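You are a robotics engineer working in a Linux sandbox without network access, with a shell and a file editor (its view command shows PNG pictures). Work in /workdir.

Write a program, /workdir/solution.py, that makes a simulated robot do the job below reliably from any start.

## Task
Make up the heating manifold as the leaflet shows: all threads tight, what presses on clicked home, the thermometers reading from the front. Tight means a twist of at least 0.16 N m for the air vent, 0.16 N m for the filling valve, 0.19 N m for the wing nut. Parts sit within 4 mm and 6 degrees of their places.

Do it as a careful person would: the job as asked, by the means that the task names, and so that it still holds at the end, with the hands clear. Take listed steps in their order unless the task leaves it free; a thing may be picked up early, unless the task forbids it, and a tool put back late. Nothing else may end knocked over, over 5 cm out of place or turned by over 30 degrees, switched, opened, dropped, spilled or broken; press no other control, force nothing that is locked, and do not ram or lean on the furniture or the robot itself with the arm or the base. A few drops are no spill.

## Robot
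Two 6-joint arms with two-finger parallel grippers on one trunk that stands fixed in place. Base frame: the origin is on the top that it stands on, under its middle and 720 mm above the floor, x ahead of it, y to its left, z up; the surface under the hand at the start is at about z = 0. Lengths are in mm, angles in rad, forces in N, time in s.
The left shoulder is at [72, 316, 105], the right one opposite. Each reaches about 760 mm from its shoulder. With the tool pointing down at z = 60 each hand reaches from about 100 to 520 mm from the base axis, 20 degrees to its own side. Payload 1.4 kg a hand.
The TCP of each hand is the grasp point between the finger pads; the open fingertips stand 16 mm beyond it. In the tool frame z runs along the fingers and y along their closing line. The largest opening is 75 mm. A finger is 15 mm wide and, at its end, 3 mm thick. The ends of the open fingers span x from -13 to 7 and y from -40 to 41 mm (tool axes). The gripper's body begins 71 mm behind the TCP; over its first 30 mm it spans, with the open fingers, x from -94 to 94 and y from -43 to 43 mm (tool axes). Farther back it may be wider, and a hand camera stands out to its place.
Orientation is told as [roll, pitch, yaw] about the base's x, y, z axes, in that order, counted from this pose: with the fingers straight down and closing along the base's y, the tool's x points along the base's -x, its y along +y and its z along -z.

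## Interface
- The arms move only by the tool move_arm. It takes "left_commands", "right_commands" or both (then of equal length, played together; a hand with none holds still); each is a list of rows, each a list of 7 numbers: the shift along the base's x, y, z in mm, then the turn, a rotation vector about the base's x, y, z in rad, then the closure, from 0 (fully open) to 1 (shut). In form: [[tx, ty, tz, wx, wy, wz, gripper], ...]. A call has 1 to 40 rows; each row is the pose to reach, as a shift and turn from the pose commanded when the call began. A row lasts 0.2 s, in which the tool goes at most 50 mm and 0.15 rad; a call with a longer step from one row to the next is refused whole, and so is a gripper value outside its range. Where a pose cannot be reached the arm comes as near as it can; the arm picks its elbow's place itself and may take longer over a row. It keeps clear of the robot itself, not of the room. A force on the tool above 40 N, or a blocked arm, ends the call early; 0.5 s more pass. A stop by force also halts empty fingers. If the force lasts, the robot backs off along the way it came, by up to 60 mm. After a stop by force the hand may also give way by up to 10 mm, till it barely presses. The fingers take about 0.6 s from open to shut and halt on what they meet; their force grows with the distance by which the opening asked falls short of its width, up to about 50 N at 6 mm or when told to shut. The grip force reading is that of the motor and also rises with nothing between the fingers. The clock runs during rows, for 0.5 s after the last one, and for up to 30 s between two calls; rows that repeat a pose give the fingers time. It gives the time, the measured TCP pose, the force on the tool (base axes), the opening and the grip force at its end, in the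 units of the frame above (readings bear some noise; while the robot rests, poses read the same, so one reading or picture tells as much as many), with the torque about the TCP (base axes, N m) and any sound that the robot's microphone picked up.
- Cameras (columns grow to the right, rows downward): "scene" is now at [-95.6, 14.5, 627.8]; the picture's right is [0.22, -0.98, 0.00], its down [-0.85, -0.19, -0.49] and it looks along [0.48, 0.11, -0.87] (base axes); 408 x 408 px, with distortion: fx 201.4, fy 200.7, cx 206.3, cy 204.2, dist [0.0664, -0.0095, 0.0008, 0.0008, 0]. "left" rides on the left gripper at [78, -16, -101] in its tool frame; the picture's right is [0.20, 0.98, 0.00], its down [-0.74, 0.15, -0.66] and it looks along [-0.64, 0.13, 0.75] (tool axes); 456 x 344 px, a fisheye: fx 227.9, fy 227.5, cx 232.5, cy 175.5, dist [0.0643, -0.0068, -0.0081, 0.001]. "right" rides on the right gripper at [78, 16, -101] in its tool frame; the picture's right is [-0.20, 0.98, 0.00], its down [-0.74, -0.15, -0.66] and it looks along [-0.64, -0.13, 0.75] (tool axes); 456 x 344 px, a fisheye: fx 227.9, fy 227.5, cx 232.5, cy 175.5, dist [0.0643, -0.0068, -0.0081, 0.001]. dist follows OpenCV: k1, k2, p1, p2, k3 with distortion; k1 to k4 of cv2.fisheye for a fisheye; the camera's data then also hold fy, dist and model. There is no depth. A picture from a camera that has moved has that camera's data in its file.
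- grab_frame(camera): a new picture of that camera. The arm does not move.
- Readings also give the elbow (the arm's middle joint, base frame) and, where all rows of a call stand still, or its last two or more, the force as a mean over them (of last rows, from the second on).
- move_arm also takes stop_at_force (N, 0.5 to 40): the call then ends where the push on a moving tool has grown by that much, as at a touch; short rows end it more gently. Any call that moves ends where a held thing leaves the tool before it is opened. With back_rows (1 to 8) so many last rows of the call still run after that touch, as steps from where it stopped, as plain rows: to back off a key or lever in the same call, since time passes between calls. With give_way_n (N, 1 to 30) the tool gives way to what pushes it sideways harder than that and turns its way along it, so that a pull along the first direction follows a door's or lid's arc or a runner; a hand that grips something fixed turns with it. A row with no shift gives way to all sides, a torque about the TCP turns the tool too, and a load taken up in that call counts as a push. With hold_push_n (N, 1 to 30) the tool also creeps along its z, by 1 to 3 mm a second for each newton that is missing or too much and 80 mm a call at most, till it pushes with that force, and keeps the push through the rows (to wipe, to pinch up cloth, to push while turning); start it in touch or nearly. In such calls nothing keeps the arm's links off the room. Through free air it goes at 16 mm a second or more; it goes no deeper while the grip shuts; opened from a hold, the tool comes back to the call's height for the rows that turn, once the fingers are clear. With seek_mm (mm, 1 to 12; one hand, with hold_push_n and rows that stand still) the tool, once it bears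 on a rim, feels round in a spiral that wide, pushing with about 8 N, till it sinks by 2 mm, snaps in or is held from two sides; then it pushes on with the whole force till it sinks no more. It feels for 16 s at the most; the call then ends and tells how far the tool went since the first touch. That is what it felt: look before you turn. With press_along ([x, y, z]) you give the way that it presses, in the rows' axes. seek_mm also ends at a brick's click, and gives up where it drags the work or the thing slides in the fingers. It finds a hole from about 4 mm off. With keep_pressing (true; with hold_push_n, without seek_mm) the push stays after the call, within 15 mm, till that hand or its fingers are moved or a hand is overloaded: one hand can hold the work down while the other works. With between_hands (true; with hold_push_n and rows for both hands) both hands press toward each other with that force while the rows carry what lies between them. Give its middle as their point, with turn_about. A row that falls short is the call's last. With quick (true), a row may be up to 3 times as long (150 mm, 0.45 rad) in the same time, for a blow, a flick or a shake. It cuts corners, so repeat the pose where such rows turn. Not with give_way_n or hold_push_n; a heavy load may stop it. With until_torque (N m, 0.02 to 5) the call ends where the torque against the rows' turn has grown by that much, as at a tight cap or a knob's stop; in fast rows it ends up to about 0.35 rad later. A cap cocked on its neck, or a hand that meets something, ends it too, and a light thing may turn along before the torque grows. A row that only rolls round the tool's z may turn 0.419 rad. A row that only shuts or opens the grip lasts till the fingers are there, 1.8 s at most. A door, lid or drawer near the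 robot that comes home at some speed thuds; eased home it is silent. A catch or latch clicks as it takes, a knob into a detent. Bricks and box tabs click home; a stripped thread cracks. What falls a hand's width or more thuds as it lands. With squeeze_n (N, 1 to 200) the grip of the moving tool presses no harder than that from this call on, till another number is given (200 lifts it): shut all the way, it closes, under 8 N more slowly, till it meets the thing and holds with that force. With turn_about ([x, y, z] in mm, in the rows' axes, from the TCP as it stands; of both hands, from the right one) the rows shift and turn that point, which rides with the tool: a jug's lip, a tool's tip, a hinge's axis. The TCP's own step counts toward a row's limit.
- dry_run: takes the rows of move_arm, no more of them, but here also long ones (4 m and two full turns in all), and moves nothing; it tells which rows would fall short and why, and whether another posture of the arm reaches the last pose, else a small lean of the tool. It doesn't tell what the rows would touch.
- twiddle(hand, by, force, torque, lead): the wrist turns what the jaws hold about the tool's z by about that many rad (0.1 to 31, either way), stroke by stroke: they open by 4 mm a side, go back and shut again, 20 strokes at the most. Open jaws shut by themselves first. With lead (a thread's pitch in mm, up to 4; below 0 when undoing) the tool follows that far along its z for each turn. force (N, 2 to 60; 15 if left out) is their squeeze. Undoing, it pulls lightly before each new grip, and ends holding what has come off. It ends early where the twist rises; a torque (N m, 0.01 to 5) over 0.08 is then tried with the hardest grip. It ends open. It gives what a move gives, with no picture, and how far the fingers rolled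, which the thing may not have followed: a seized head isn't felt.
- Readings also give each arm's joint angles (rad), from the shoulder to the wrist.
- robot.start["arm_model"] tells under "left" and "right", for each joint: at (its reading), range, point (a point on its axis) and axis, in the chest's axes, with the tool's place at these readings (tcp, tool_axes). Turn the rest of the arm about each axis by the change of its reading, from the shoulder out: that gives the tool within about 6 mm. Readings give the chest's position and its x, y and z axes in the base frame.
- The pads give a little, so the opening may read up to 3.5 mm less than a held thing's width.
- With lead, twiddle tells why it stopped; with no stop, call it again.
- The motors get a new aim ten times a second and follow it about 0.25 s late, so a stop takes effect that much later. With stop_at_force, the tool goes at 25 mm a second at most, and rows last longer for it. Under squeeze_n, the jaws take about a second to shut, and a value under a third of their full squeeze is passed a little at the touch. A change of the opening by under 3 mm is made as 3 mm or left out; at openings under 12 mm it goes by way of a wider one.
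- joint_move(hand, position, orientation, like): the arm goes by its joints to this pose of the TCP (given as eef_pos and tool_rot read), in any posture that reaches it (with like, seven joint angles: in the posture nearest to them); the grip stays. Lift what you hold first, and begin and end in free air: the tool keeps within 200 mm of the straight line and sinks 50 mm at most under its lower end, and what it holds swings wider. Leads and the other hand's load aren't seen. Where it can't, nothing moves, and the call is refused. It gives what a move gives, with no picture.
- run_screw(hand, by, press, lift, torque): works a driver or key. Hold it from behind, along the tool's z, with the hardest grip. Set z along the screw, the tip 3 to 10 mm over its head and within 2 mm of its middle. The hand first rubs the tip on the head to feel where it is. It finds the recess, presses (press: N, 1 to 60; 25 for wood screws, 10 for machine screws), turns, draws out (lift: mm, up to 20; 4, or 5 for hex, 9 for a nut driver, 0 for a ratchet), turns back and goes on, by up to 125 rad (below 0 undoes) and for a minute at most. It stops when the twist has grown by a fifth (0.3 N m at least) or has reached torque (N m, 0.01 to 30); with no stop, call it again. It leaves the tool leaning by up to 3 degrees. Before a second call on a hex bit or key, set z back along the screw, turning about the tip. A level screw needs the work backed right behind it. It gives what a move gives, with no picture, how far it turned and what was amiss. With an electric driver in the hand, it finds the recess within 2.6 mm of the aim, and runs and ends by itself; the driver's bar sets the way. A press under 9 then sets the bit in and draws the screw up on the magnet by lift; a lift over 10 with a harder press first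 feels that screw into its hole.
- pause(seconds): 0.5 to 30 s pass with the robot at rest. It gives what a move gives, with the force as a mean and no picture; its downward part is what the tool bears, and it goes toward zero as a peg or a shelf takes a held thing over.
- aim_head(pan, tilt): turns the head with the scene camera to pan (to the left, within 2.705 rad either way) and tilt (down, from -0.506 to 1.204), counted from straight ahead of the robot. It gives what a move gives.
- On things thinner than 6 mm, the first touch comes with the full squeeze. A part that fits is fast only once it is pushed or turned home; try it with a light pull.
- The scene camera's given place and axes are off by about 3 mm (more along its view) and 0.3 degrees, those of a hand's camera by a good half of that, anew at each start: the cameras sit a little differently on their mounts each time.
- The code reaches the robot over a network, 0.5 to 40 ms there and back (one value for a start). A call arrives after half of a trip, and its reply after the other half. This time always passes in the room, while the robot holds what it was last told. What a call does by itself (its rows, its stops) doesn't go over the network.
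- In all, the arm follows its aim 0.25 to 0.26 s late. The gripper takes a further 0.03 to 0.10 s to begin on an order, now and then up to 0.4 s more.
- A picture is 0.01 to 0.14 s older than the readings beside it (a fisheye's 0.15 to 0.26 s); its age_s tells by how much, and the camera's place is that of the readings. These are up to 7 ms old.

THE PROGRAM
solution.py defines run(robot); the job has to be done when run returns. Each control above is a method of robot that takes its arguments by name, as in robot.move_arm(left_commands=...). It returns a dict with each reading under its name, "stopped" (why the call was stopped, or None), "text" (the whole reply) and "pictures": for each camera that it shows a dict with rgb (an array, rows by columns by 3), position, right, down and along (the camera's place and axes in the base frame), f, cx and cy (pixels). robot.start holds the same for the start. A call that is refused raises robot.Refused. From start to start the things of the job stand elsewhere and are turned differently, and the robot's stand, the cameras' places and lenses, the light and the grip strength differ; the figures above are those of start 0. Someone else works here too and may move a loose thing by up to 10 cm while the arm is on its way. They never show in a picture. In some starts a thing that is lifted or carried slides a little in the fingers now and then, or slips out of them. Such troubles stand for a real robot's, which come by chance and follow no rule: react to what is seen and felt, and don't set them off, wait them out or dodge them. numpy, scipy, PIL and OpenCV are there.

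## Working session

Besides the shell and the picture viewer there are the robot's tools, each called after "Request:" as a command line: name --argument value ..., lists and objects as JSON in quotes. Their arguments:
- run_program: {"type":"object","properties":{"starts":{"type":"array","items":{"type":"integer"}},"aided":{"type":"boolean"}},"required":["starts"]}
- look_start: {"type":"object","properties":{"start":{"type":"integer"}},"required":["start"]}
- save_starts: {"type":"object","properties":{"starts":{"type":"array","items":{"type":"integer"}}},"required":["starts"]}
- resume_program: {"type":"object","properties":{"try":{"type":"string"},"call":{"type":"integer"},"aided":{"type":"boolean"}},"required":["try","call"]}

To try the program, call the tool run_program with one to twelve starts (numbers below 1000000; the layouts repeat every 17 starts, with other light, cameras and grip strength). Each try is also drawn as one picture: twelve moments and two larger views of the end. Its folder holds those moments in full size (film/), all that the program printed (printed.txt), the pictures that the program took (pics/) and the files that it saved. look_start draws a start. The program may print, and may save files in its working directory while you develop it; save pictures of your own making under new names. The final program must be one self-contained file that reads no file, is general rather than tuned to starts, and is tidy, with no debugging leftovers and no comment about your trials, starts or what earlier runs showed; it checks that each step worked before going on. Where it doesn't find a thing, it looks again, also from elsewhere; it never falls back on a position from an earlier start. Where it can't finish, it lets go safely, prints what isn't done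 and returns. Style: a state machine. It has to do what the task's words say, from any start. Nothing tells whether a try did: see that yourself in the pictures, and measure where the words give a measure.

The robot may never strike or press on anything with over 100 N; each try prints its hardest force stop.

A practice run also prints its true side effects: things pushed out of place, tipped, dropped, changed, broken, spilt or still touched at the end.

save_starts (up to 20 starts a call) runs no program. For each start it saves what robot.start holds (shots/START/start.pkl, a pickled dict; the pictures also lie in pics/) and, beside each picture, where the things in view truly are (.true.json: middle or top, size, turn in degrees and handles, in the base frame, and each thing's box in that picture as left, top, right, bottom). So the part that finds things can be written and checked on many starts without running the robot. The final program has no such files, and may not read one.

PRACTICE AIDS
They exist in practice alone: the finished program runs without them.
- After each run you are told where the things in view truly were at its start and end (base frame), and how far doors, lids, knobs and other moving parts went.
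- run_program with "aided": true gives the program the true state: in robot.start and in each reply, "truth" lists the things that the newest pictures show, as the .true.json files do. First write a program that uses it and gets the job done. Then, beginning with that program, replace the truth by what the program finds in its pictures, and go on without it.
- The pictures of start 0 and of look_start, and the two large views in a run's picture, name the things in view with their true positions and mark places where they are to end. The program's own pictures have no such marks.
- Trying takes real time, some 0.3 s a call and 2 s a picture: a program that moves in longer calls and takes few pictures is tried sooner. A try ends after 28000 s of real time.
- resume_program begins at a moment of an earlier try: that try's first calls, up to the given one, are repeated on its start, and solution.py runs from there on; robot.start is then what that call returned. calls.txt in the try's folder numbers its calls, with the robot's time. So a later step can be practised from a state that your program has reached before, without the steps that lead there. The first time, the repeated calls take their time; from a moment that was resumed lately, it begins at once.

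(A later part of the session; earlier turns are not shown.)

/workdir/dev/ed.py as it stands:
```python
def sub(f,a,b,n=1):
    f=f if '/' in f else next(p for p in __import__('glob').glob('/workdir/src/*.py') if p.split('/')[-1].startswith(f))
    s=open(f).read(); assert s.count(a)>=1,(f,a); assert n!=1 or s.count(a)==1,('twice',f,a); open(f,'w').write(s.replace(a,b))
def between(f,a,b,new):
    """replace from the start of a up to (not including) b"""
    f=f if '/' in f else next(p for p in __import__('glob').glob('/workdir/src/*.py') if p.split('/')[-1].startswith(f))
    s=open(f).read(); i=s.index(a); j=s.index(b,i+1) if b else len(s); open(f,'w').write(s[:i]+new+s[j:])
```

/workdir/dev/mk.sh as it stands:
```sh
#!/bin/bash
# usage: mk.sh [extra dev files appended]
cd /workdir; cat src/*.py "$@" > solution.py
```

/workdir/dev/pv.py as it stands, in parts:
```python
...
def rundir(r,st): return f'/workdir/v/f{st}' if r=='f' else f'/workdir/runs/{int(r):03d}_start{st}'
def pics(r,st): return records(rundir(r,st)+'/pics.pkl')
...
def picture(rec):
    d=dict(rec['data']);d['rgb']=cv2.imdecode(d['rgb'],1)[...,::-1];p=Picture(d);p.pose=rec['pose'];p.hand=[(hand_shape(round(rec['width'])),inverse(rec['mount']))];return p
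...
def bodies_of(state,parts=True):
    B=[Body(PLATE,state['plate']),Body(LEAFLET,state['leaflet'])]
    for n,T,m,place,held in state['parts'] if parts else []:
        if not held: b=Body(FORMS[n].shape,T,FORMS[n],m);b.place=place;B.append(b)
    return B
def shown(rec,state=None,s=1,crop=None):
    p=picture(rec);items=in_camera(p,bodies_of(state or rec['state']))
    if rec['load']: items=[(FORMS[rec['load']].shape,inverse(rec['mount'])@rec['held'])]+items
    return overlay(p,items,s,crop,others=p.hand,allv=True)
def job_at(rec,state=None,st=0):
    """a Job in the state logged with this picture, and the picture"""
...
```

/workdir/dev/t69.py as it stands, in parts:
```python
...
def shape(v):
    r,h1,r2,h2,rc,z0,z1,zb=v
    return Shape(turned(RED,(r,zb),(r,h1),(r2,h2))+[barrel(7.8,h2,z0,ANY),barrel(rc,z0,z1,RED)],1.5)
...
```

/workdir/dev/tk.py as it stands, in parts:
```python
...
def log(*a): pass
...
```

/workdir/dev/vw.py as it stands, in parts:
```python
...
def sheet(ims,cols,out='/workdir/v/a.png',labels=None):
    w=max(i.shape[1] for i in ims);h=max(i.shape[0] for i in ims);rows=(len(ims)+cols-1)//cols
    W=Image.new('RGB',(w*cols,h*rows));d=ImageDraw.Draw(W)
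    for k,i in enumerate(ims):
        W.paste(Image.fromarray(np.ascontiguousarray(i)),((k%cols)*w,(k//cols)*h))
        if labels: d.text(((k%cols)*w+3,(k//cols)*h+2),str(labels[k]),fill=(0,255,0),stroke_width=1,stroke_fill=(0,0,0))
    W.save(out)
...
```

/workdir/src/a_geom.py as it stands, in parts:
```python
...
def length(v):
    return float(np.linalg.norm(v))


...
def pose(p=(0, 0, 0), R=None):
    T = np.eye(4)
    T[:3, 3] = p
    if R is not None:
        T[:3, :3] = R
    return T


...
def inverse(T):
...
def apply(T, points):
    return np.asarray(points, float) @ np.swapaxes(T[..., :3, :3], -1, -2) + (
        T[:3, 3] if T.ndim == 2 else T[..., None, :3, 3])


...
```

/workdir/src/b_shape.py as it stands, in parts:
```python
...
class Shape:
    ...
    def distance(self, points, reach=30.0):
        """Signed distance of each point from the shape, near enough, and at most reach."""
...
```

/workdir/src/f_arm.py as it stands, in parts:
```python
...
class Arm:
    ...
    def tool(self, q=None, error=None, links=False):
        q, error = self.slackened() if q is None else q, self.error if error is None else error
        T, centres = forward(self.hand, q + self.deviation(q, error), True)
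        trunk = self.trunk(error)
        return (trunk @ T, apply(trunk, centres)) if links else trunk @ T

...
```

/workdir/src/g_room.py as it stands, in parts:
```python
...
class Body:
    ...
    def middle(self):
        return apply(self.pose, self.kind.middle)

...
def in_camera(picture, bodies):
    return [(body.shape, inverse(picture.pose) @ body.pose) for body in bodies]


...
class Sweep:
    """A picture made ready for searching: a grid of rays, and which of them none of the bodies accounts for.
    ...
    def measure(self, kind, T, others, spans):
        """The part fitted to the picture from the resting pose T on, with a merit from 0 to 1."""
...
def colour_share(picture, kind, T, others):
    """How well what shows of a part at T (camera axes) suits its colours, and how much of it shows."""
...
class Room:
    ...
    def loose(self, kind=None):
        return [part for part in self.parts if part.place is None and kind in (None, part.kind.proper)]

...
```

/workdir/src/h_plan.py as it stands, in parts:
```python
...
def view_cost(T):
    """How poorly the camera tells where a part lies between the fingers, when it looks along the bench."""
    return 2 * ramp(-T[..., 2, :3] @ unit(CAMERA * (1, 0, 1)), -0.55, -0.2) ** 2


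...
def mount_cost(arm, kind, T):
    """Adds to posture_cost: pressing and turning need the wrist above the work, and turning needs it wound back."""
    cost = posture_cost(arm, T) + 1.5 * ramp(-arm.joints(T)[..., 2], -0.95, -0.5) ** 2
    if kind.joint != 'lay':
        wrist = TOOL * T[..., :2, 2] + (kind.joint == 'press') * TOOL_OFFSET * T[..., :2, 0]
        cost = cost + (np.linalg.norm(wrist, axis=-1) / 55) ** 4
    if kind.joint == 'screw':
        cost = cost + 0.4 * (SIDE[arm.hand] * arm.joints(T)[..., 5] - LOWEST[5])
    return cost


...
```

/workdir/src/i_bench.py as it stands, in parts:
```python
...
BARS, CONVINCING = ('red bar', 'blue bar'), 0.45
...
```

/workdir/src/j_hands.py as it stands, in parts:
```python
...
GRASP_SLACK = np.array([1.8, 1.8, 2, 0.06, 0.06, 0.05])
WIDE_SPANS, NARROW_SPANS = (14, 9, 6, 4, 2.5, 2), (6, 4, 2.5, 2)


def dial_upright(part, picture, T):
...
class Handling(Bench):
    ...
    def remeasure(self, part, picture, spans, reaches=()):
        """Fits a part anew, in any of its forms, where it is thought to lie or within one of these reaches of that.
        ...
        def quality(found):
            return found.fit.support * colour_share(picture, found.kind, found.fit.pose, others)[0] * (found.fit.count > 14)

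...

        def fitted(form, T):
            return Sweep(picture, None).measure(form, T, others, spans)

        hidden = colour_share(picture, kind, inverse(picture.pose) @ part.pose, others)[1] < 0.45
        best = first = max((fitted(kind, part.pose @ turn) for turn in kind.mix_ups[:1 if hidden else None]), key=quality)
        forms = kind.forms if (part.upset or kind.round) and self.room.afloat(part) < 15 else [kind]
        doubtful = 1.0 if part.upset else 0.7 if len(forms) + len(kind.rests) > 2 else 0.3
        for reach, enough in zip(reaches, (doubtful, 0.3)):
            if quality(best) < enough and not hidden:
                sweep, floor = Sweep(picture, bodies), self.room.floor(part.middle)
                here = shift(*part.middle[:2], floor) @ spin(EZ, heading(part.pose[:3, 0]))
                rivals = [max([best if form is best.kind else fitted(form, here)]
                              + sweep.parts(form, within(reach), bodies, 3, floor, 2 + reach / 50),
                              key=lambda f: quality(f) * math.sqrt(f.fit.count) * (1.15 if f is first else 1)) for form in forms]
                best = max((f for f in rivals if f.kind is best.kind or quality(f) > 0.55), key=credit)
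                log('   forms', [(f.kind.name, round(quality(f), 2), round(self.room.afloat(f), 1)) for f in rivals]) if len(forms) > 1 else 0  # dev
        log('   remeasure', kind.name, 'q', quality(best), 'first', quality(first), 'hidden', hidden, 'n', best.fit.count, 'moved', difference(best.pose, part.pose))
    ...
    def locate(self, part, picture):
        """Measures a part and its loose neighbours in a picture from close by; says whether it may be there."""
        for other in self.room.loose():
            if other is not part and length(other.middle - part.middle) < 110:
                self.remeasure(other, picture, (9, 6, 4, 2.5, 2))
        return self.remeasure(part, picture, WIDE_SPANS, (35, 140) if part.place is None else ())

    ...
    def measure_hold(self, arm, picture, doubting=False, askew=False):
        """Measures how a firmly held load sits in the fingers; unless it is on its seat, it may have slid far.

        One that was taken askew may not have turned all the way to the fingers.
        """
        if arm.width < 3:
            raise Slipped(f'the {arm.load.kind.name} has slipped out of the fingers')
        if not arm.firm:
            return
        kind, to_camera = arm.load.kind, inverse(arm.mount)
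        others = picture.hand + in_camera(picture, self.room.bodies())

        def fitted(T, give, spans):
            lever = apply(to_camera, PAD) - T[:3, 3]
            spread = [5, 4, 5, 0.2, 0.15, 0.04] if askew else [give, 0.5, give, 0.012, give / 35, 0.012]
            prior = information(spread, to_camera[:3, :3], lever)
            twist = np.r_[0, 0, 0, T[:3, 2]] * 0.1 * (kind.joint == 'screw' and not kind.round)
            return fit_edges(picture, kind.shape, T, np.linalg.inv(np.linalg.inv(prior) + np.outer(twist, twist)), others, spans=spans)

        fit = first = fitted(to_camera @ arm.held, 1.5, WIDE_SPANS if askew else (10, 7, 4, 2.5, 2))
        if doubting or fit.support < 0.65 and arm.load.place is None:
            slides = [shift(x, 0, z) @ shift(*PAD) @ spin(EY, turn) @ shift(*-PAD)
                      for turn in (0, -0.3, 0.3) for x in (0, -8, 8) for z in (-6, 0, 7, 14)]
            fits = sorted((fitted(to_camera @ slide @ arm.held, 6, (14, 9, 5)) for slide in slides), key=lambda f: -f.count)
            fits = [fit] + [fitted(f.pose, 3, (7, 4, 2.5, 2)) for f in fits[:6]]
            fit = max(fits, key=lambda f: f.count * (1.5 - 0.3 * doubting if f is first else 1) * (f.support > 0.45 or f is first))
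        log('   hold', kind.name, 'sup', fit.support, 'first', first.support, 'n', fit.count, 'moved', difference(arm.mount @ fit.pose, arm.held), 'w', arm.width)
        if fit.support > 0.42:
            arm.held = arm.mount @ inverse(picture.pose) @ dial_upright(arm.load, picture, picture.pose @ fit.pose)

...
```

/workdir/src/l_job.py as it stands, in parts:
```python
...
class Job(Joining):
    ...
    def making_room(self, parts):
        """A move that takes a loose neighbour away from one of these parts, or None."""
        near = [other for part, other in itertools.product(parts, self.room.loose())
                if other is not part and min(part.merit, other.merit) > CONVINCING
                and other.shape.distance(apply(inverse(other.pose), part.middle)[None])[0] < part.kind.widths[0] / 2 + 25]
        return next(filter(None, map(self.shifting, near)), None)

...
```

View /workdir/v/a.png

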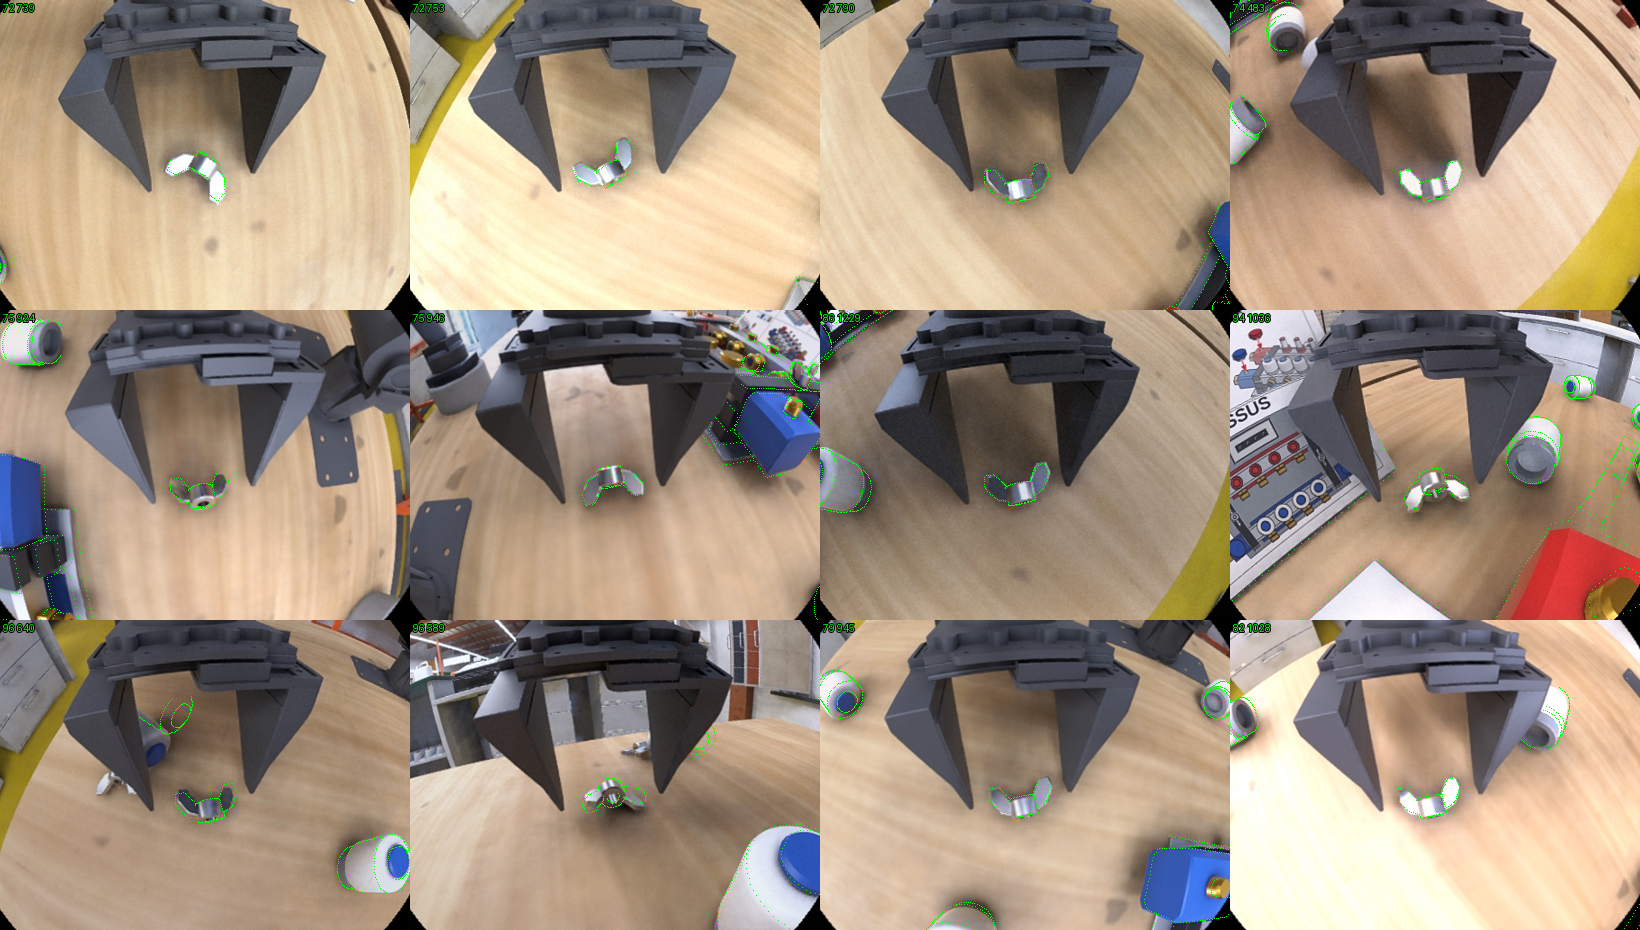

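```bash
cd /workdir && for s in 98 100; do grep -B9 -A6 "TROUBLE there is no room" runs/023_start$s/log.txt | grep -v "STATE\|remeasure" | cut -c1-170; echo; done; grep -B22 -A14 "TROUBLE the left arm was stopped (stopped in row 4" runs/023_start87/log.txt | grep -v "manifold\|base sup\|dial" | cut -c1-150
```

```text
1421 933 PLAN left wing nut [478 -418 7.5] merit 0.955 right cost 14.796144 final False tilt 0.56
1437 942   grip wing nut above 3.46 off [-1.2 0.9 3.3|0.002 -0.002 -0.033] width 42.5 of 44 loose False F 0.06
1439 944    hold wing nut sup 1 first 1 n 119 moved [0.1 -0.1 -1.1|0.041 0.080 0.000] w 42.5
1439 944 TROUBLE there is no room to set the wing nut down
1442 948    hold wing nut sup 1 first 1 n 118 moved [-0.016 -0.174 -0.058 0.001 0.02 -0.003] w 42.5
1447 950   set down wing nut miss [1.8 -2.0 -0.0|0.014 -0.006 -0.002] above 1.37 F 0.07 lean 2
1450 964 PLAN left wing nut [473 -416 8.57] merit 0.955 right cost 14.318446 final False tilt 0.56
1464 973   grip wing nut above 3.66 off [-2.1 1.2 3.0|-0.012 -0.001 -0.021] width 42.5 of 44 loose False F 0.26
1466 975    hold wing nut sup 1 first 1 n 118 moved [0.0 0.0 -1.1|-0.010 0.074 -0.001] w 42.5
1466 975 TROUBLE there is no room to set the wing nut down
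1469 979    hold wing nut sup 0.969 first 0.969 n 115 moved [0.3 0.0 -0.4|-0.016 0.028 0.001] w 42.5
1476 982   set down wing nut miss [-2.2 -1.1 -0.0|0.011 0.007 0.016] above 2.19 F 1.71 lean 2

1297 852 PLAN left wing nut [427 -524 8.09] merit 0.762 right cost 13.961902 final False tilt 0.56
1316 862   grip wing nut above 4.76 off [-3.3 -0.5 3.7|-0.056 0.024 -0.002] width 42.6 of 44 loose False F 0.05
1318 864    hold wing nut sup 1 first 1 n 120 moved [0.8 0.0 -0.5|-0.034 0.054 -0.005] w 42.6
1318 864 TROUBLE there is no room to set the wing nut down
1325 868    hold wing nut sup 1 first 1 n 121 moved [0.6 0.0 -0.8|-0.039 0.048 0.002] w 42.6
1333 872   set down wing nut miss [1.1 -0.7 -0.0|-0.002 0.006 0.037] above 3.73 F 5.9 lean 2

2895 2018    SEEN [0.3 -2.2 26.5|-0.024 -0.056 0.000] h 28.1 view -1.07
2898 2020    hold red thermometer sup 0.949 first 0.949 n 36.9 moved [-0.133 0.088 0.038 -0.003 -0.003 0.001] w 38.7
2898 2020    SEEN [0.2 -1.3 14.3|-0.009 -0.038 -0.002] h 15.2 view -1.08
2901 2021   steered [-0.3 0.7 -0.0|-0.003 0.030 -0.004] from [0.1 1.1 -0.0|0.004 0.028 0.002] spot [-0 -0] drift [-0 0]
2904 2023   lowered [-0.1 -1.2 7.3|-0.001 -0.024 0.005] F 2.16
2904 2024    hold red thermometer sup 0.949 first 0.949 n 36.9 moved [-0.194 0.067 0.02 -0.002 -0.006 0] w 38.7
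2904 2024    SEEN [0.1 -0.6 7.6|-0.004 -0.027 0.007] h 8 view -1.09
2904 2024 STATE fasten
2912 2025      press 8 F 9.03 z 67.4 
2913 2026      press 11 F 10.4 z 66.4 
2914 2027      press 14 F 11.3 z 65.4 
2916 2028      press 17 F 14.7 z 63.6 
2917 2029      press 20 F 17.5 z 62.3 
2918 2030     ! move_arm heard: snap / stopped in row 4 (left hand): the force on the tool passed its limit at 40 N (the readings are from after the s
2918 2030 TROUBLE the left arm was stopped (stopped in row 4 (left hand): the force on the tool passed its limit at 40 N (the readings are from after 
2918 2030 STATE recover
2923 2033 STATE check
2923 2034    seated red thermometer sup 0.867 n 48 off [-0.1 -0.1 1.5|-0.005 -0.022 0.010]
2923 2034 DONE red thermometer
2923 2034 STATE choose
2923 2034 checkpoint 2034
2923 2034 PLAN blue thermometer [401 297 16.2] merit 0.812 left cost 0.23214903 final True tilt 0.129
2923 2034 STATE pick
2932 2038    remeasure blue thermometer q 0.833 first 0.833 hidden False n 85.4 moved [1.4 -4.9 0.4|0.005 0.003 -0.015]
2934 2040    remeasure blue thermometer q 0.857 first 0.857 hidden False n 81.5 moved [-0.2 -0.2 -0.3|0.004 0.000 -0.001]
```

```bash
cd /workdir/dev && cat > t155.py <<'E'
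from pv import *
import glob,re,time
for f in sorted(glob.glob('/workdir/runs/02[23]_start*/log.txt'))[int(sys.argv[1])::2]:
    r,st=map(int,re.findall(r'(\d+)_start(\d+)',f)[0]);ns=[];want=False
    for l in open(f):
        if 'STATE pick' in l: want=True
        elif want and 'remeasure' in l: ns.append(int(l[4:9]));want=False
    P={p['n']:p for p in pics(r,st)} if os.path.exists(rundir(r,st)+'/pics.pkl') else {}
    out=[];tot=0
    for n in ns:
        if n not in P: continue
        rec=P[n];pic=picture(rec);B=bodies_of(rec['state']);tool=pic.pose@inverse(rec['mount'])
        for o in B[2:]:
            d=length((o.middle-tool[:3,3])[:2])
            if o.place or not 35<d<220: continue
            others=pic.hand+in_camera(pic,[x for x in B if x is not o]);tot+=1
            sh,shown_=colour_share(pic,o.kind,inverse(pic.pose)@o.pose,others)
            if shown_<0.45 or sh>0.45: continue
            g=Sweep(pic,None).measure(o.kind,o.pose,others,(9,6,4,2.5,2));s2=colour_share(pic,o.kind,g.fit.pose,others)[0]
            out.append(f'{n} {o.kind.name[-9:]} {o.middle[0]:.0f},{o.middle[1]:.0f} m{o.merit:.1f} v{shown_:.1f} c{sh:.2f}>{s2:.2f} s{g.fit.support:.1f}')
    seen={};[seen.setdefault(' '.join(x.split()[1:-3]),[]).append(x) for x in out]
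    print(r,st,tot,' | '.join(f'{v[0]} x{len(v)}' for v in seen.values()),flush=True)
E
(timeout 550 python3 t155.py 0 > ../v/o0.txt & timeout 550 python3 t155.py 1 > ../v/o1.txt; wait); cat ../v/o0.txt ../v/o1.txt | cut -c1-520
```

```text
22 68 0 
22 70 84 417 actuator 278,-325 m1.0 v1.0 c0.32>0.30 s0.3 x1 | 1001 actuator 276,-320 m1.0 v1.0 c0.43>0.43 s0.5 x1 | 1605 actuator 379,-498 m0.9 v0.7 c0.27>0.30 s0.3 x1
22 73 22 
22 75 88 1511 low meter 358,436 m0.8 v0.9 c0.34>0.47 s0.1 x1
22 77 127 304  its back 197,-536 m0.3 v0.8 c0.00>0.03 s0.0 x1 | 424  its side 194,-555 m0.3 v1.0 c0.00>0.00 s0.0 x1
22 82 90 
23 100 100 2046 ing valve 484,207 m0.9 v0.9 c0.45>0.57 s0.6 x1
23 86 121 259  its back 36,232 m0.2 v1.0 c0.44>0.43 s0.5 x1 | 307 it on end 166,37 m0.3 v0.5 c0.23>0.20 s0.2 x4 | 1640 low meter 358,257 m1.0 v0.7 c0.45>0.99 s0.9 x1
23 88 72 
23 94 132 558  its back 426,-411 m0.5 v0.6 c0.02>0.03 s0.0 x11
23 96 126 583 actuator 260,-632 m0.9 v0.5 c0.40>0.46 s0.1 x22 | 2118 wing nut 311,-631 m0.7 v1.0 c0.39>0.41 s0.5 x1
23 98 102 
22 69 92 
22 72 71 
22 74 103 1557 actuator 440,-321 m0.8 v1.0 c0.24>0.25 s0.1 x1
22 76 89 
22 79 81 943 actuator 403,-439 m0.9 v0.7 c0.43>0.66 s0.6 x1
22 84 79 
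23 85 99 
23 87 90 
23 90 79 
23 95 109 317 low meter 391,154 m1.0 v0.5 c0.35>0.94 s1.0 x1 | 412 low meter 357,326 m0.9 v0.9 c0.34>0.96 s0.9 x1
23 97 95 447  its back 675,-482 m0.3 v1.0 c0.01>0.01 s0.0 x2 | 1159 ermometer 431,181 m0.8 v0.5 c0.34>0.66 s1.0 x1 | 1245 ing valve 516,283 m0.6 v0.5 c0.38>0.63 s0.8 x1 | 1449 actuator 517,-506 m0.2 v1.0 c0.00>0.00 s0.0 x2
23 99 102 
```

```bash
cd /workdir/dev && python3 - <<'E'
from pv import *
ims=[];lab=[]
for r,st,n in [(22,70,417),(22,70,1605),(22,74,1557),(22,75,1511),(23,99,846),(22,74,1505)]:
    rec=next(p for p in pics(r,st) if p['n']==n);ims.append(shown(rec,s=1.2));lab.append(f'{st} {n}')
sheet(ims,3,labels=lab)
E
```

```text
(no output)
```

View /workdir/v/a.png

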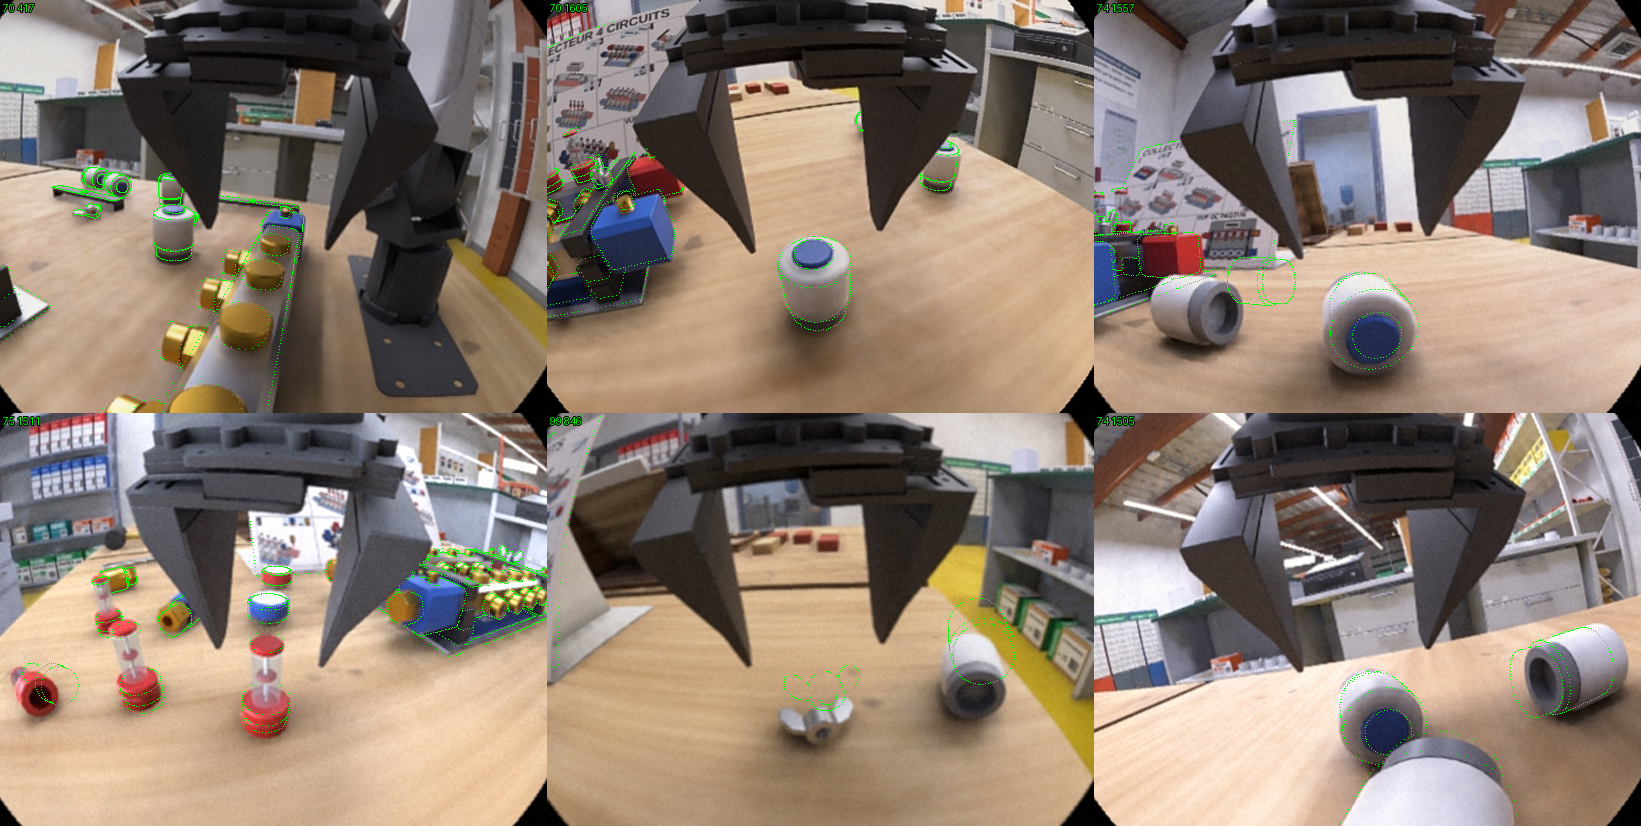

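```bash
cd /workdir && PYTHONPATH=dev python3 - <<'E'
from ed import sub
sub('j','''        for reach, enough in zip(reaches, (doubtful, 0.3)):
            if quality(best) < enough and not hidden:''','''        for reach in reaches:
            if quality(best) < (doubtful if reach == NEARBY else 0.3) and not hidden:''')
sub('j','''WIDE_SPANS, NARROW_SPANS = (14, 9, 6, 4, 2.5, 2), (6, 4, 2.5, 2)
''','''WIDE_SPANS, NARROW_SPANS = (14, 9, 6, 4, 2.5, 2), (6, 4, 2.5, 2)
NEARBY, ASTRAY = 35, 140
''')
sub('j','''            if other is not part and length(other.middle - part.middle) < 110:
                self.remeasure(other, picture, (9, 6, 4, 2.5, 2))
        return self.remeasure(part, picture, WIDE_SPANS, (35, 140) if part.place is None else ())''','''            if other is not part and length(other.middle - part.middle) < 180:
                self.remeasure(other, picture, WIDE_SPANS[1:], [ASTRAY] * int(other.merit > CONVINCING))
        return self.remeasure(part, picture, WIDE_SPANS, (NEARBY, ASTRAY) if part.place is None else ())''')
sub('j','(f.support > 0.45 or f is first))','(f.support > 0.62 or f is first))')
sub('l','''other.shape.distance(apply(inverse(other.pose), part.middle)[None])[0] < part.kind.widths[0] / 2 + 25]''','''other.shape.distance(apply(inverse(other.pose), part.middle)[None], 60.0)[0] < part.kind.widths[0] / 2 + 25]''')
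sub('h','''    if kind.joint != 'lay':
        wrist''','''    if kind.joint == 'lay':
        cost = cost + 2 * view_cost(T)
    else:
        wrist''')
sub('h','''"""Adds to posture_cost: pressing and turning need the wrist above the work, and turning needs it wound back."""''','''"""Adds to posture_cost: laying needs a view from above, all else the wrist above the work, wound back to turn."""''')
E
dev/mk.sh dev/logger.py; cd dev; cat > t156.py <<'E'
from pv import *
import glob,re,time
MV=[]
for f in sorted(glob.glob('/workdir/runs/02[23]_start*/log.txt'))[int(sys.argv[1])::2]:
    r,st=map(int,re.findall(r'(\d+)_start(\d+)',f)[0]);ns=[];want=False
    if st not in (70,74,75,96,99,94,86,97,79,95): continue
    for l in open(f):
        if 'STATE pick' in l: want=True
        elif want and 'remeasure' in l: ns.append(int(l[4:9]));want=False
    P={p['n']:p for p in pics(r,st)};out=[];b=None
    for n in ns:
        if n not in P: continue
        b,arm,pic=job_at(P[n],st=st);tool=pic.pose@inverse(P[n]['mount'])
        for o in b.room.loose():
            d=length((o.middle-tool[:3,3])[:2]);m=o.middle;k=o.kind
            if not 45<d<180: continue
            c=o.merit>CONVINCING;o.merit=0;b.remeasure(o,pic,WIDE_SPANS[1:],[ASTRAY]*int(c));s=length((o.middle-m)[:2])
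            if s>0: MV.append((d>110,s))
            if s>17 or o.kind is not k: out.append(f'{n} {o.kind.name[-9:]} {m[0]:.0f},{m[1]:.0f}>{o.middle[0]:.0f},{o.middle[1]:.0f},{o.middle[2]:.0f} q{o.merit:.2f}')
    print(r,st,' | '.join(out),flush=True)
for far in (0,1): print(far,np.percentile([s for f,s in MV if f==far],[50,75,90,97]))
E
(timeout 570 python3 t156.py 0 | grep -v "^  " > ../v/o0.txt & timeout 570 python3 t156.py 1 | grep -v "^  " > ../v/o1.txt; wait); cat ../v/o0.txt ../v/o1.txt | cut -c1-720
```

```text
22 70 
22 75 
23 86 
23 94 
23 96 583 actuator 260,-632>309,-630,20 q0.55 | 616 actuator 260,-632>190,-742,20 q0.42 | 663 actuator 260,-632>301,-643,16 q0.67 | 1194 actuator 260,-632>302,-641,15 q0.82 | 1194 wing nut 309,-627>327,-626,9 q0.45 | 1258 wing nut 309,-627>304,-644,10 q0.40 | 1406 actuator 260,-632>295,-639,19 q0.62 | 1643 wing nut 309,-627>302,-645,10 q0.37
0 [2.684 4.065 5.214 7.155]
1 [ 2.629  4.489  7.099 17.202]
22 74 
22 79 
23 95 
23 97 
23 99 
0 [2.388 3.647 5.488 8.316]
1 [2.659 4.382 6.022 7.969]
```

```bash
cd /workdir && ls src dev | head -60 && grep -n "def remeasure" -A60 src/j_hands.py | head -150
```

```text
dev:
aimchk.py
base.py
c1.py
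c2.py
c3.py
c4.py
c5.py
c6.py
cl.py
cls.py
crops.py
drop.py
e120.py
e121.py
e122.py
e123.py
e124.py
ed.py
ev.py
exhead.py
expl1.py
expl2.py
expl3.py
expl4.py
fake.py
flex.py
jq.py
k1.py
lag.py
land.py
land2.py
lg.sh
lint.py
logger.py
m1.py
mk.sh
models.py
mon.sh
nuts.py
p1.py
p2.py
pv.py
replay.py
rf.py
rs.py
sh.py
sk.py
st.sh
sv.py
t1.py
t10.py
t100.py
t101.py
t102.py
t103.py
t104.py
t105.py
t106.py
t107.py
23:    def remeasure(self, part, picture, spans, reaches=()):
24-        """Fits a part anew, in any of its forms, where it is thought to lie or within one of these reaches of that.
25-
26-        Says whether it is there, or may be, being hidden.
27-        """
28-        kind, bodies = part.kind, self.room.bodies(part)
29-        others = picture.hand + in_camera(picture, bodies)
30-
31-        def quality(found):
32-            return found.fit.support * colour_share(picture, found.kind, found.fit.pose, others)[0] * (found.fit.count > 14)
33-
34-        def within(reach):
35-            return lambda p: np.linalg.norm((p - part.middle)[:, :2], axis=1) < reach
36-
37-        def credit(found):
38-            return (quality(found) + 0.2 * math.log1p(found.fit.count) - 0.03 * self.room.afloat(found)
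39-                    + 0.08 * (found.kind is kind))
40-
41-        def fitted(form, T):
42-            return Sweep(picture, None).measure(form, T, others, spans)
43-
44-        hidden = colour_share(picture, kind, inverse(picture.pose) @ part.pose, others)[1] < 0.45
45-        best = first = max((fitted(kind, part.pose @ turn) for turn in kind.mix_ups[:1 if hidden else None]), key=quality)
46-        forms = kind.forms if (part.upset or kind.round) and self.room.afloat(part) < 15 else [kind]
47-        doubtful = 1.0 if part.upset else 0.7 if len(forms) + len(kind.rests) > 2 else 0.3
48-        for reach in reaches:
49-            if quality(best) < (doubtful if reach == NEARBY else 0.3) and not hidden:
50-                sweep, floor = Sweep(picture, bodies), self.room.floor(part.middle)
51-                here = shift(*part.middle[:2], floor) @ spin(EZ, heading(part.pose[:3, 0]))
52-                rivals = [max([best if form is best.kind else fitted(form, here)]
53-                              + sweep.parts(form, within(reach), bodies, 3, floor, 2 + reach / 50),
54-                              key=lambda f: quality(f) * math.sqrt(f.fit.count) * (1.15 if f is first else 1)) for form in forms]
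55-                best = max((f for f in rivals if f.kind is best.kind or quality(f) > 0.55), key=credit)
56-                log('   forms', [(f.kind.name, round(quality(f), 2), round(self.room.afloat(f), 1)) for f in rivals]) if len(forms) > 1 else 0  # dev
57-        log('   remeasure', kind.name, 'q', quality(best), 'first', quality(first), 'hidden', hidden, 'n', best.fit.count, 'moved', difference(best.pose, part.pose))
58-        if quality(best) < 0.3:
59-            return hidden
60-        kind = part.kind = best.kind
61-        part.shape, part.picture, part.merit = kind.shape, None, max(part.merit, quality(best))
62-        flipped = len(kind.turns) > 1 and best.rest is kind.rests[0] and best.pose[:3, 0] @ part.pose[:3, 0] < 0
63-        part.pose = dial_upright(part, picture, best.pose @ spin(EZ, pi * flipped))
64-        if not kind.round and part.rest is not kind.rests[0]:
65-            level = part.settled(part.middle + EZ)
66-            part.pose = shift(*(part.middle - apply(level, kind.middle))) @ level
67-        return True
68-
69-    def locate(self, part, picture):
70-        """Measures a part and its loose neighbours in a picture from close by; says whether it may be there."""
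71-        for other in self.room.loose():
72-            if other is not part and length(other.middle - part.middle) < 180:
73-                self.remeasure(other, picture, WIDE_SPANS[1:], [ASTRAY] * int(other.merit > CONVINCING))
74-        return self.remeasure(part, picture, WIDE_SPANS, (NEARBY, ASTRAY) if part.place is None else ())
75-
76-    def forget(self, part, near):
77-        """Gives up a part that is not where it was thought to be; it is to be sought near this point."""
78-        self.room.parts.remove(part)
79-        self.trail = near
80-        if part.place is not None:
81-            part.place.part, part.place = None, None
82-
83-    def lose(self, arm):
```

```bash
cd /workdir && sed -n 1,22p src/j_hands.py && sed -n 83,330p src/j_hands.py
```

```text
# ------------------------------------------------------------------------------------- handling parts

PAD = np.array([0.0, 0.0, 8.0])
GRASP_SLACK = np.array([1.8, 1.8, 2, 0.06, 0.06, 0.05])
WIDE_SPANS, NARROW_SPANS = (14, 9, 6, 4, 2.5, 2), (6, 4, 2.5, 2)
NEARBY, ASTRAY = 35, 140


def dial_upright(part, picture, T):
    """The pose T of a part; that of a thermometer is turned to suit its dial, if the picture shows that clearly."""
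    if not part.kind.dial:
        return T
    turned, clarity = dial_heading(picture, T)
    log('   dial', clarity, 'turn', difference(turned, T)[5])
    return turned if clarity > (0.3 if length(difference(turned, T)) < 0.12 else 0.45) else T


class Handling(Bench):
    """Taking parts up and setting them down, guided by the hand's camera."""

    def lose(self, arm):
        """Looks below the hand for the load that has slipped out of it."""
        part, arm.load = arm.load, None
        arm.back_off(25, part.kind.widths[0] + 22)
        self.find_again(arm, part, arm.tool()[:3, 3])

    def find_again(self, arm, part, near):
        """Looks how a part has come to lie that has left the fingers near this point."""
        self.forget(part, near * (1, 1, 0))
        self.take_in(arm.look(), [part.kind.proper])
        log('   LOST', part.kind.name, self.trail, [(p.kind.name, p.middle.round(), round(p.merit, 2)) for p in self.room.loose(part.kind.proper)])

    def take_hold(self, move):
        """Closes the fingers on the move's part. If its looks keep changing with the view, it is taken as planned."""
        arm, part, kind = move.arm, move.part, move.part.kind
        grasps, width = kind.grasps[kind.family == kind.family[move.number]], kind.widths[move.number]
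        expected, planned = part.pose, part.pose @ kind.grasps[move.number]

        def nearest_grasp():
            grip = min(grasps, key=lambda G: length((part.pose @ G - planned)[:3, :3]))
            if kind.round or part.rest is kind.rests[0]:
                return grip
            tips = apply(part.pose @ grip, hand_balls(arm.hand, round(width))[:, :3])[:, 2].min() - self.room.floor(part.middle)
            return grip @ shift(z=np.clip(tips + 1.2, 0, 5.5))

        def surprising(limit):
            return length(difference(part.pose @ nearest_grasp(), planned) / np.repeat([16, 0.3], 3)) > limit

        self.hover(arm, planned, HOVER, move.opening)
        if not (self.locate(part, arm.look()) or self.room.doubted(part) or part.place and part.place.threaded):
            self.room.phantoms.append(part)
            self.forget(part, part.middle)
            raise Trouble(f'the {kind.name} is not where it was')
        if part.kind is not kind:
            raise Trouble(f'what was taken for the {kind.name} is the {part.kind.name}')
        if surprising(1):
            part.surprises, step = part.surprises + 1, (part.middle - apply(expected, kind.middle)) * (1, 1, 0)
            if part.surprises % 4 or length(step) > 8:
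                raise Trouble(f'the {kind.name} lies otherwise than thought')
            part.pose = shift(*step) @ expected
        planned = part.pose @ nearest_grasp()
        arm.approach(planned, PAD, GRASP_SLACK, 7)
        self.remeasure(part, arm.look(), NARROW_SPANS)
        if surprising(2):
            part.failures.append((arm.hand, planned))
            arm.rise(HOVER)
            raise Trouble(f'the {kind.name} lies otherwise than it seemed from above')
        grip = nearest_grasp()
        goal = part.pose @ grip
        arm.steer(goal, PAD, GRASP_SLACK)
        above = arm.lower(apply(goal, PAD)[2], PAD)
        off = difference(inverse(arm.tool()) @ goal, np.eye(4))
        if above > 6:
            log('  blocked', kind.name, 'above', above, 'F', arm.push)
            part.failures.append((arm.hand, goal))
            self.planner.barred.append((arm, arm.joints(goal)))
            arm.rise(HOVER - min(above, 25))
            raise Trouble(f'the hand does not get down to the {kind.name}')
        arm.grip(0)
        log('  grip', kind.name, 'above', above, 'off', off, 'width', arm.width, 'of', width, 'loose', kind.loose[move.number], 'F', arm.push)
        if not (4 if kind.loose[move.number] else width - 6) < arm.width < width + 4:
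            part.failures.append((arm.hand, goal))
            empty = arm.width < 4
            arm.grip(move.opening)
            arm.rise(HOVER)
            if empty and part.merit < 0.35 or len(part.failures) > 3:
                self.room.phantoms.append(part)
                self.forget(part, part.middle)
            raise Trouble(f'the fingers did not close on the {kind.name} as they should')
        gripped = kind.gripped[move.number]
        grip = grip if gripped == move.number else kind.grasps[gripped]
        arm.firm = not kind.loose[gripped] and arm.width > kind.widths[gripped] - 6
        arm.load, arm.held = part, shift(off[0], 0, off[2]) @ spin(EY, off[4]) @ inverse(grip)
        part.pose, part.picture, part.views, part.surprises = arm.tool() @ arm.held, None, [], 0

    def measure_hold(self, arm, picture, doubting=False, askew=False):
        """Measures how a firmly held load sits in the fingers; unless it is on its seat, it may have slid far.

        One that was taken askew may not have turned all the way to the fingers.
        """
        if arm.width < 3:
            raise Slipped(f'the {arm.load.kind.name} has slipped out of the fingers')
        if not arm.firm:
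            return
        kind, to_camera = arm.load.kind, inverse(arm.mount)
        others = picture.hand + in_camera(picture, self.room.bodies())

        def fitted(T, give, spans):
            lever = apply(to_camera, PAD) - T[:3, 3]
            spread = [5, 4, 5, 0.2, 0.15, 0.04] if askew else [give, 0.5, give, 0.012, give / 35, 0.012]
            prior = information(spread, to_camera[:3, :3], lever)
            twist = np.r_[0, 0, 0, T[:3, 2]] * 0.1 * (kind.joint == 'screw' and not kind.round)
            return fit_edges(picture, kind.shape, T, np.linalg.inv(np.linalg.inv(prior) + np.outer(twist, twist)), others, spans=spans)

        fit = first = fitted(to_camera @ arm.held, 1.5, WIDE_SPANS if askew else (10, 7, 4, 2.5, 2))
        if doubting or fit.support < 0.65 and arm.load.place is None:
            slides = [shift(x, 0, z) @ shift(*PAD) @ spin(EY, turn) @ shift(*-PAD)
                      for turn in (0, -0.3, 0.3) for x in (0, -8, 8) for z in (-6, 0, 7, 14)]
            fits = sorted((fitted(to_camera @ slide @ arm.held, 6, (14, 9, 5)) for slide in slides), key=lambda f: -f.count)
            fits = [fit] + [fitted(f.pose, 3, (7, 4, 2.5, 2)) for f in fits[:6]]
            fit = max(fits, key=lambda f: f.count * (1.5 - 0.3 * doubting if f is first else 1) * (f.support > 0.62 or f is first))
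        log('   hold', kind.name, 'sup', fit.support, 'first', first.support, 'n', fit.count, 'moved', difference(arm.mount @ fit.pose, arm.held), 'w', arm.width)
        if fit.support > 0.42:
            arm.held = arm.mount @ inverse(picture.pose) @ dial_upright(arm.load, picture, picture.pose @ fit.pose)

    def carry(self, arm, targets, final, height):
        """Takes the load to this height over the best of the targets, and gives the number of that."""
        for _ in range(4):
            k, _ = self.planner.placing(arm, arm.load, targets, inverse(arm.held), arm.width, final, 60)
            if k is None:
                break
            try:
                self.hover(arm, targets[k] @ inverse(arm.held), height)
                return k
            except NoWay:
                continue
        raise NoWay(f'there is no room to set the {arm.load.kind.name} down')

    @staticmethod
    def let_go(arm, T):
        """Opens the fingers on a part that rests at T, and leaves it."""
        arm.load.pose, arm.load = T, None
        arm.grip(arm.width + 16)
        arm.rise(HOVER)

    def let_down(self, arm):
        """Empties the hand where it is: a load that is in the air is first lowered onto whatever is below it."""
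        if arm.load is not None and arm.load.place is None:
            arm.anchor()
            path = column(arm, arm.tool(), np.arange(0, -300, -6))
            free = (self.room.clearance(arm, path, arm.width, load=load_points(arm), tips=3.0) > 0) & (leeway(path) > 0)
            arm.follow(path[:np.cumprod(free).sum()], step=14.0)
        if arm.load is not None or arm.adrift:
            arm.load = None
            arm.back_off(HOVER, arm.width + 16)

    @staticmethod
    def landed(arm, poses):
        """These poses of the load, lowered till it meets the bench, or till the hand all but does."""
        balls = hand_balls(arm.hand, round(arm.width + 12))
        heights = apply(poses @ inverse(arm.held), balls[:, :3])[..., 2] - balls[:, 3]
        lowest = np.minimum(apply(poses, arm.load.shape.corners)[..., 2].min(1), heights[:, balls[:, 2] > -2].min(1) + 1)
        lowest -= np.clip(lowest + 4 - heights[:, balls[:, 3] > 0].min(1), 0, 5)
        return np.array([shift(z=-z) @ T for z, T in zip(lowest, poses)])

    def lay_down(self, arm, stops):
        """Sets the load down on the bench in one of these poses, or near one."""
        part, random = arm.load, self.planner.random
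        slack = np.array([4, 4, 2, 0.03, 0.03, min(0.1, 8 / part.kind.size.max())])
        stops = self.landed(arm, stops)
        try:
            k = self.carry(arm, stops, False, 30)
        except NoWay:
            steps = random.uniform(-1, 1, (60, 6)) * (12, 12, 0, 0, 0, 0.15)
            stops = np.array([nudged(stops[random.integers(len(stops))], step) for step in steps])
            stops = stops[self.planner.margins(part, stops) > 4]
            k = self.carry(arm, stops, False, 30)
        part.stays.append(stops[k])
        self.measure_hold(arm, arm.look())
        stop, point = self.landed(arm, stops[k:k + 1])[0], apply(arm.held, part.kind.middle)
        goal = stop @ inverse(arm.held)
        arm.approach(goal, point, slack, 8)
        miss = arm.steer(goal, point, slack)
        above = arm.lower(apply(goal, point)[2] - 2, point)
        log('  set down', part.kind.name, 'miss', miss, 'above', above, 'F', arm.push, 'lean', angle_between(stop[:3, 2], EZ))
        part.pose, part.failures = arm.tool() @ arm.held, []
        self.let_go(arm, part.settled(part.middle + EZ))
        if part.kind is part.kind.proper:
            self.locate(part, arm.look())
        else:
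            self.find_again(arm, part, apply(stop, part.kind.middle))
```

```bash
cd /workdir && cat dev/t156.py && cat dev/ed.py && grep -n "remeasure(" src/*.py
```

```text
from pv import *
import glob,re,time
MV=[]
for f in sorted(glob.glob('/workdir/runs/02[23]_start*/log.txt'))[int(sys.argv[1])::2]:
    r,st=map(int,re.findall(r'(\d+)_start(\d+)',f)[0]);ns=[];want=False
    if st not in (70,74,75,96,99,94,86,97,79,95): continue
    for l in open(f):
        if 'STATE pick' in l: want=True
        elif want and 'remeasure' in l: ns.append(int(l[4:9]));want=False
    P={p['n']:p for p in pics(r,st)};out=[];b=None
    for n in ns:
        if n not in P: continue
        b,arm,pic=job_at(P[n],st=st);tool=pic.pose@inverse(P[n]['mount'])
        for o in b.room.loose():
            d=length((o.middle-tool[:3,3])[:2]);m=o.middle;k=o.kind
            if not 45<d<180: continue
            c=o.merit>CONVINCING;o.merit=0;b.remeasure(o,pic,WIDE_SPANS[1:],[ASTRAY]*int(c));s=length((o.middle-m)[:2])
            if s>0: MV.append((d>110,s))
            if s>17 or o.kind is not k: out.append(f'{n} {o.kind.name[-9:]} {m[0]:.0f},{m[1]:.0f}>{o.middle[0]:.0f},{o.middle[1]:.0f},{o.middle[2]:.0f} q{o.merit:.2f}')
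    print(r,st,' | '.join(out),flush=True)
for far in (0,1): print(far,np.percentile([s for f,s in MV if f==far],[50,75,90,97]))
def sub(f,a,b,n=1):
    f=f if '/' in f else next(p for p in __import__('glob').glob('/workdir/src/*.py') if p.split('/')[-1].startswith(f))
    s=open(f).read(); assert s.count(a)>=1,(f,a); assert n!=1 or s.count(a)==1,('twice',f,a); open(f,'w').write(s.replace(a,b))
def between(f,a,b,new):
    """replace from the start of a up to (not including) b"""
    f=f if '/' in f else next(p for p in __import__('glob').glob('/workdir/src/*.py') if p.split('/')[-1].startswith(f))
    s=open(f).read(); i=s.index(a); j=s.index(b,i+1) if b else len(s); open(f,'w').write(s[:i]+new+s[j:])
src/j_hands.py:23:    def remeasure(self, part, picture, spans, reaches=()):
src/j_hands.py:73:                self.remeasure(other, picture, WIDE_SPANS[1:], [ASTRAY] * int(other.merit > CONVINCING))
src/j_hands.py:74:        return self.remeasure(part, picture, WIDE_SPANS, (NEARBY, ASTRAY) if part.place is None else ())
src/j_hands.py:125:        self.remeasure(part, arm.look(), NARROW_SPANS)
```

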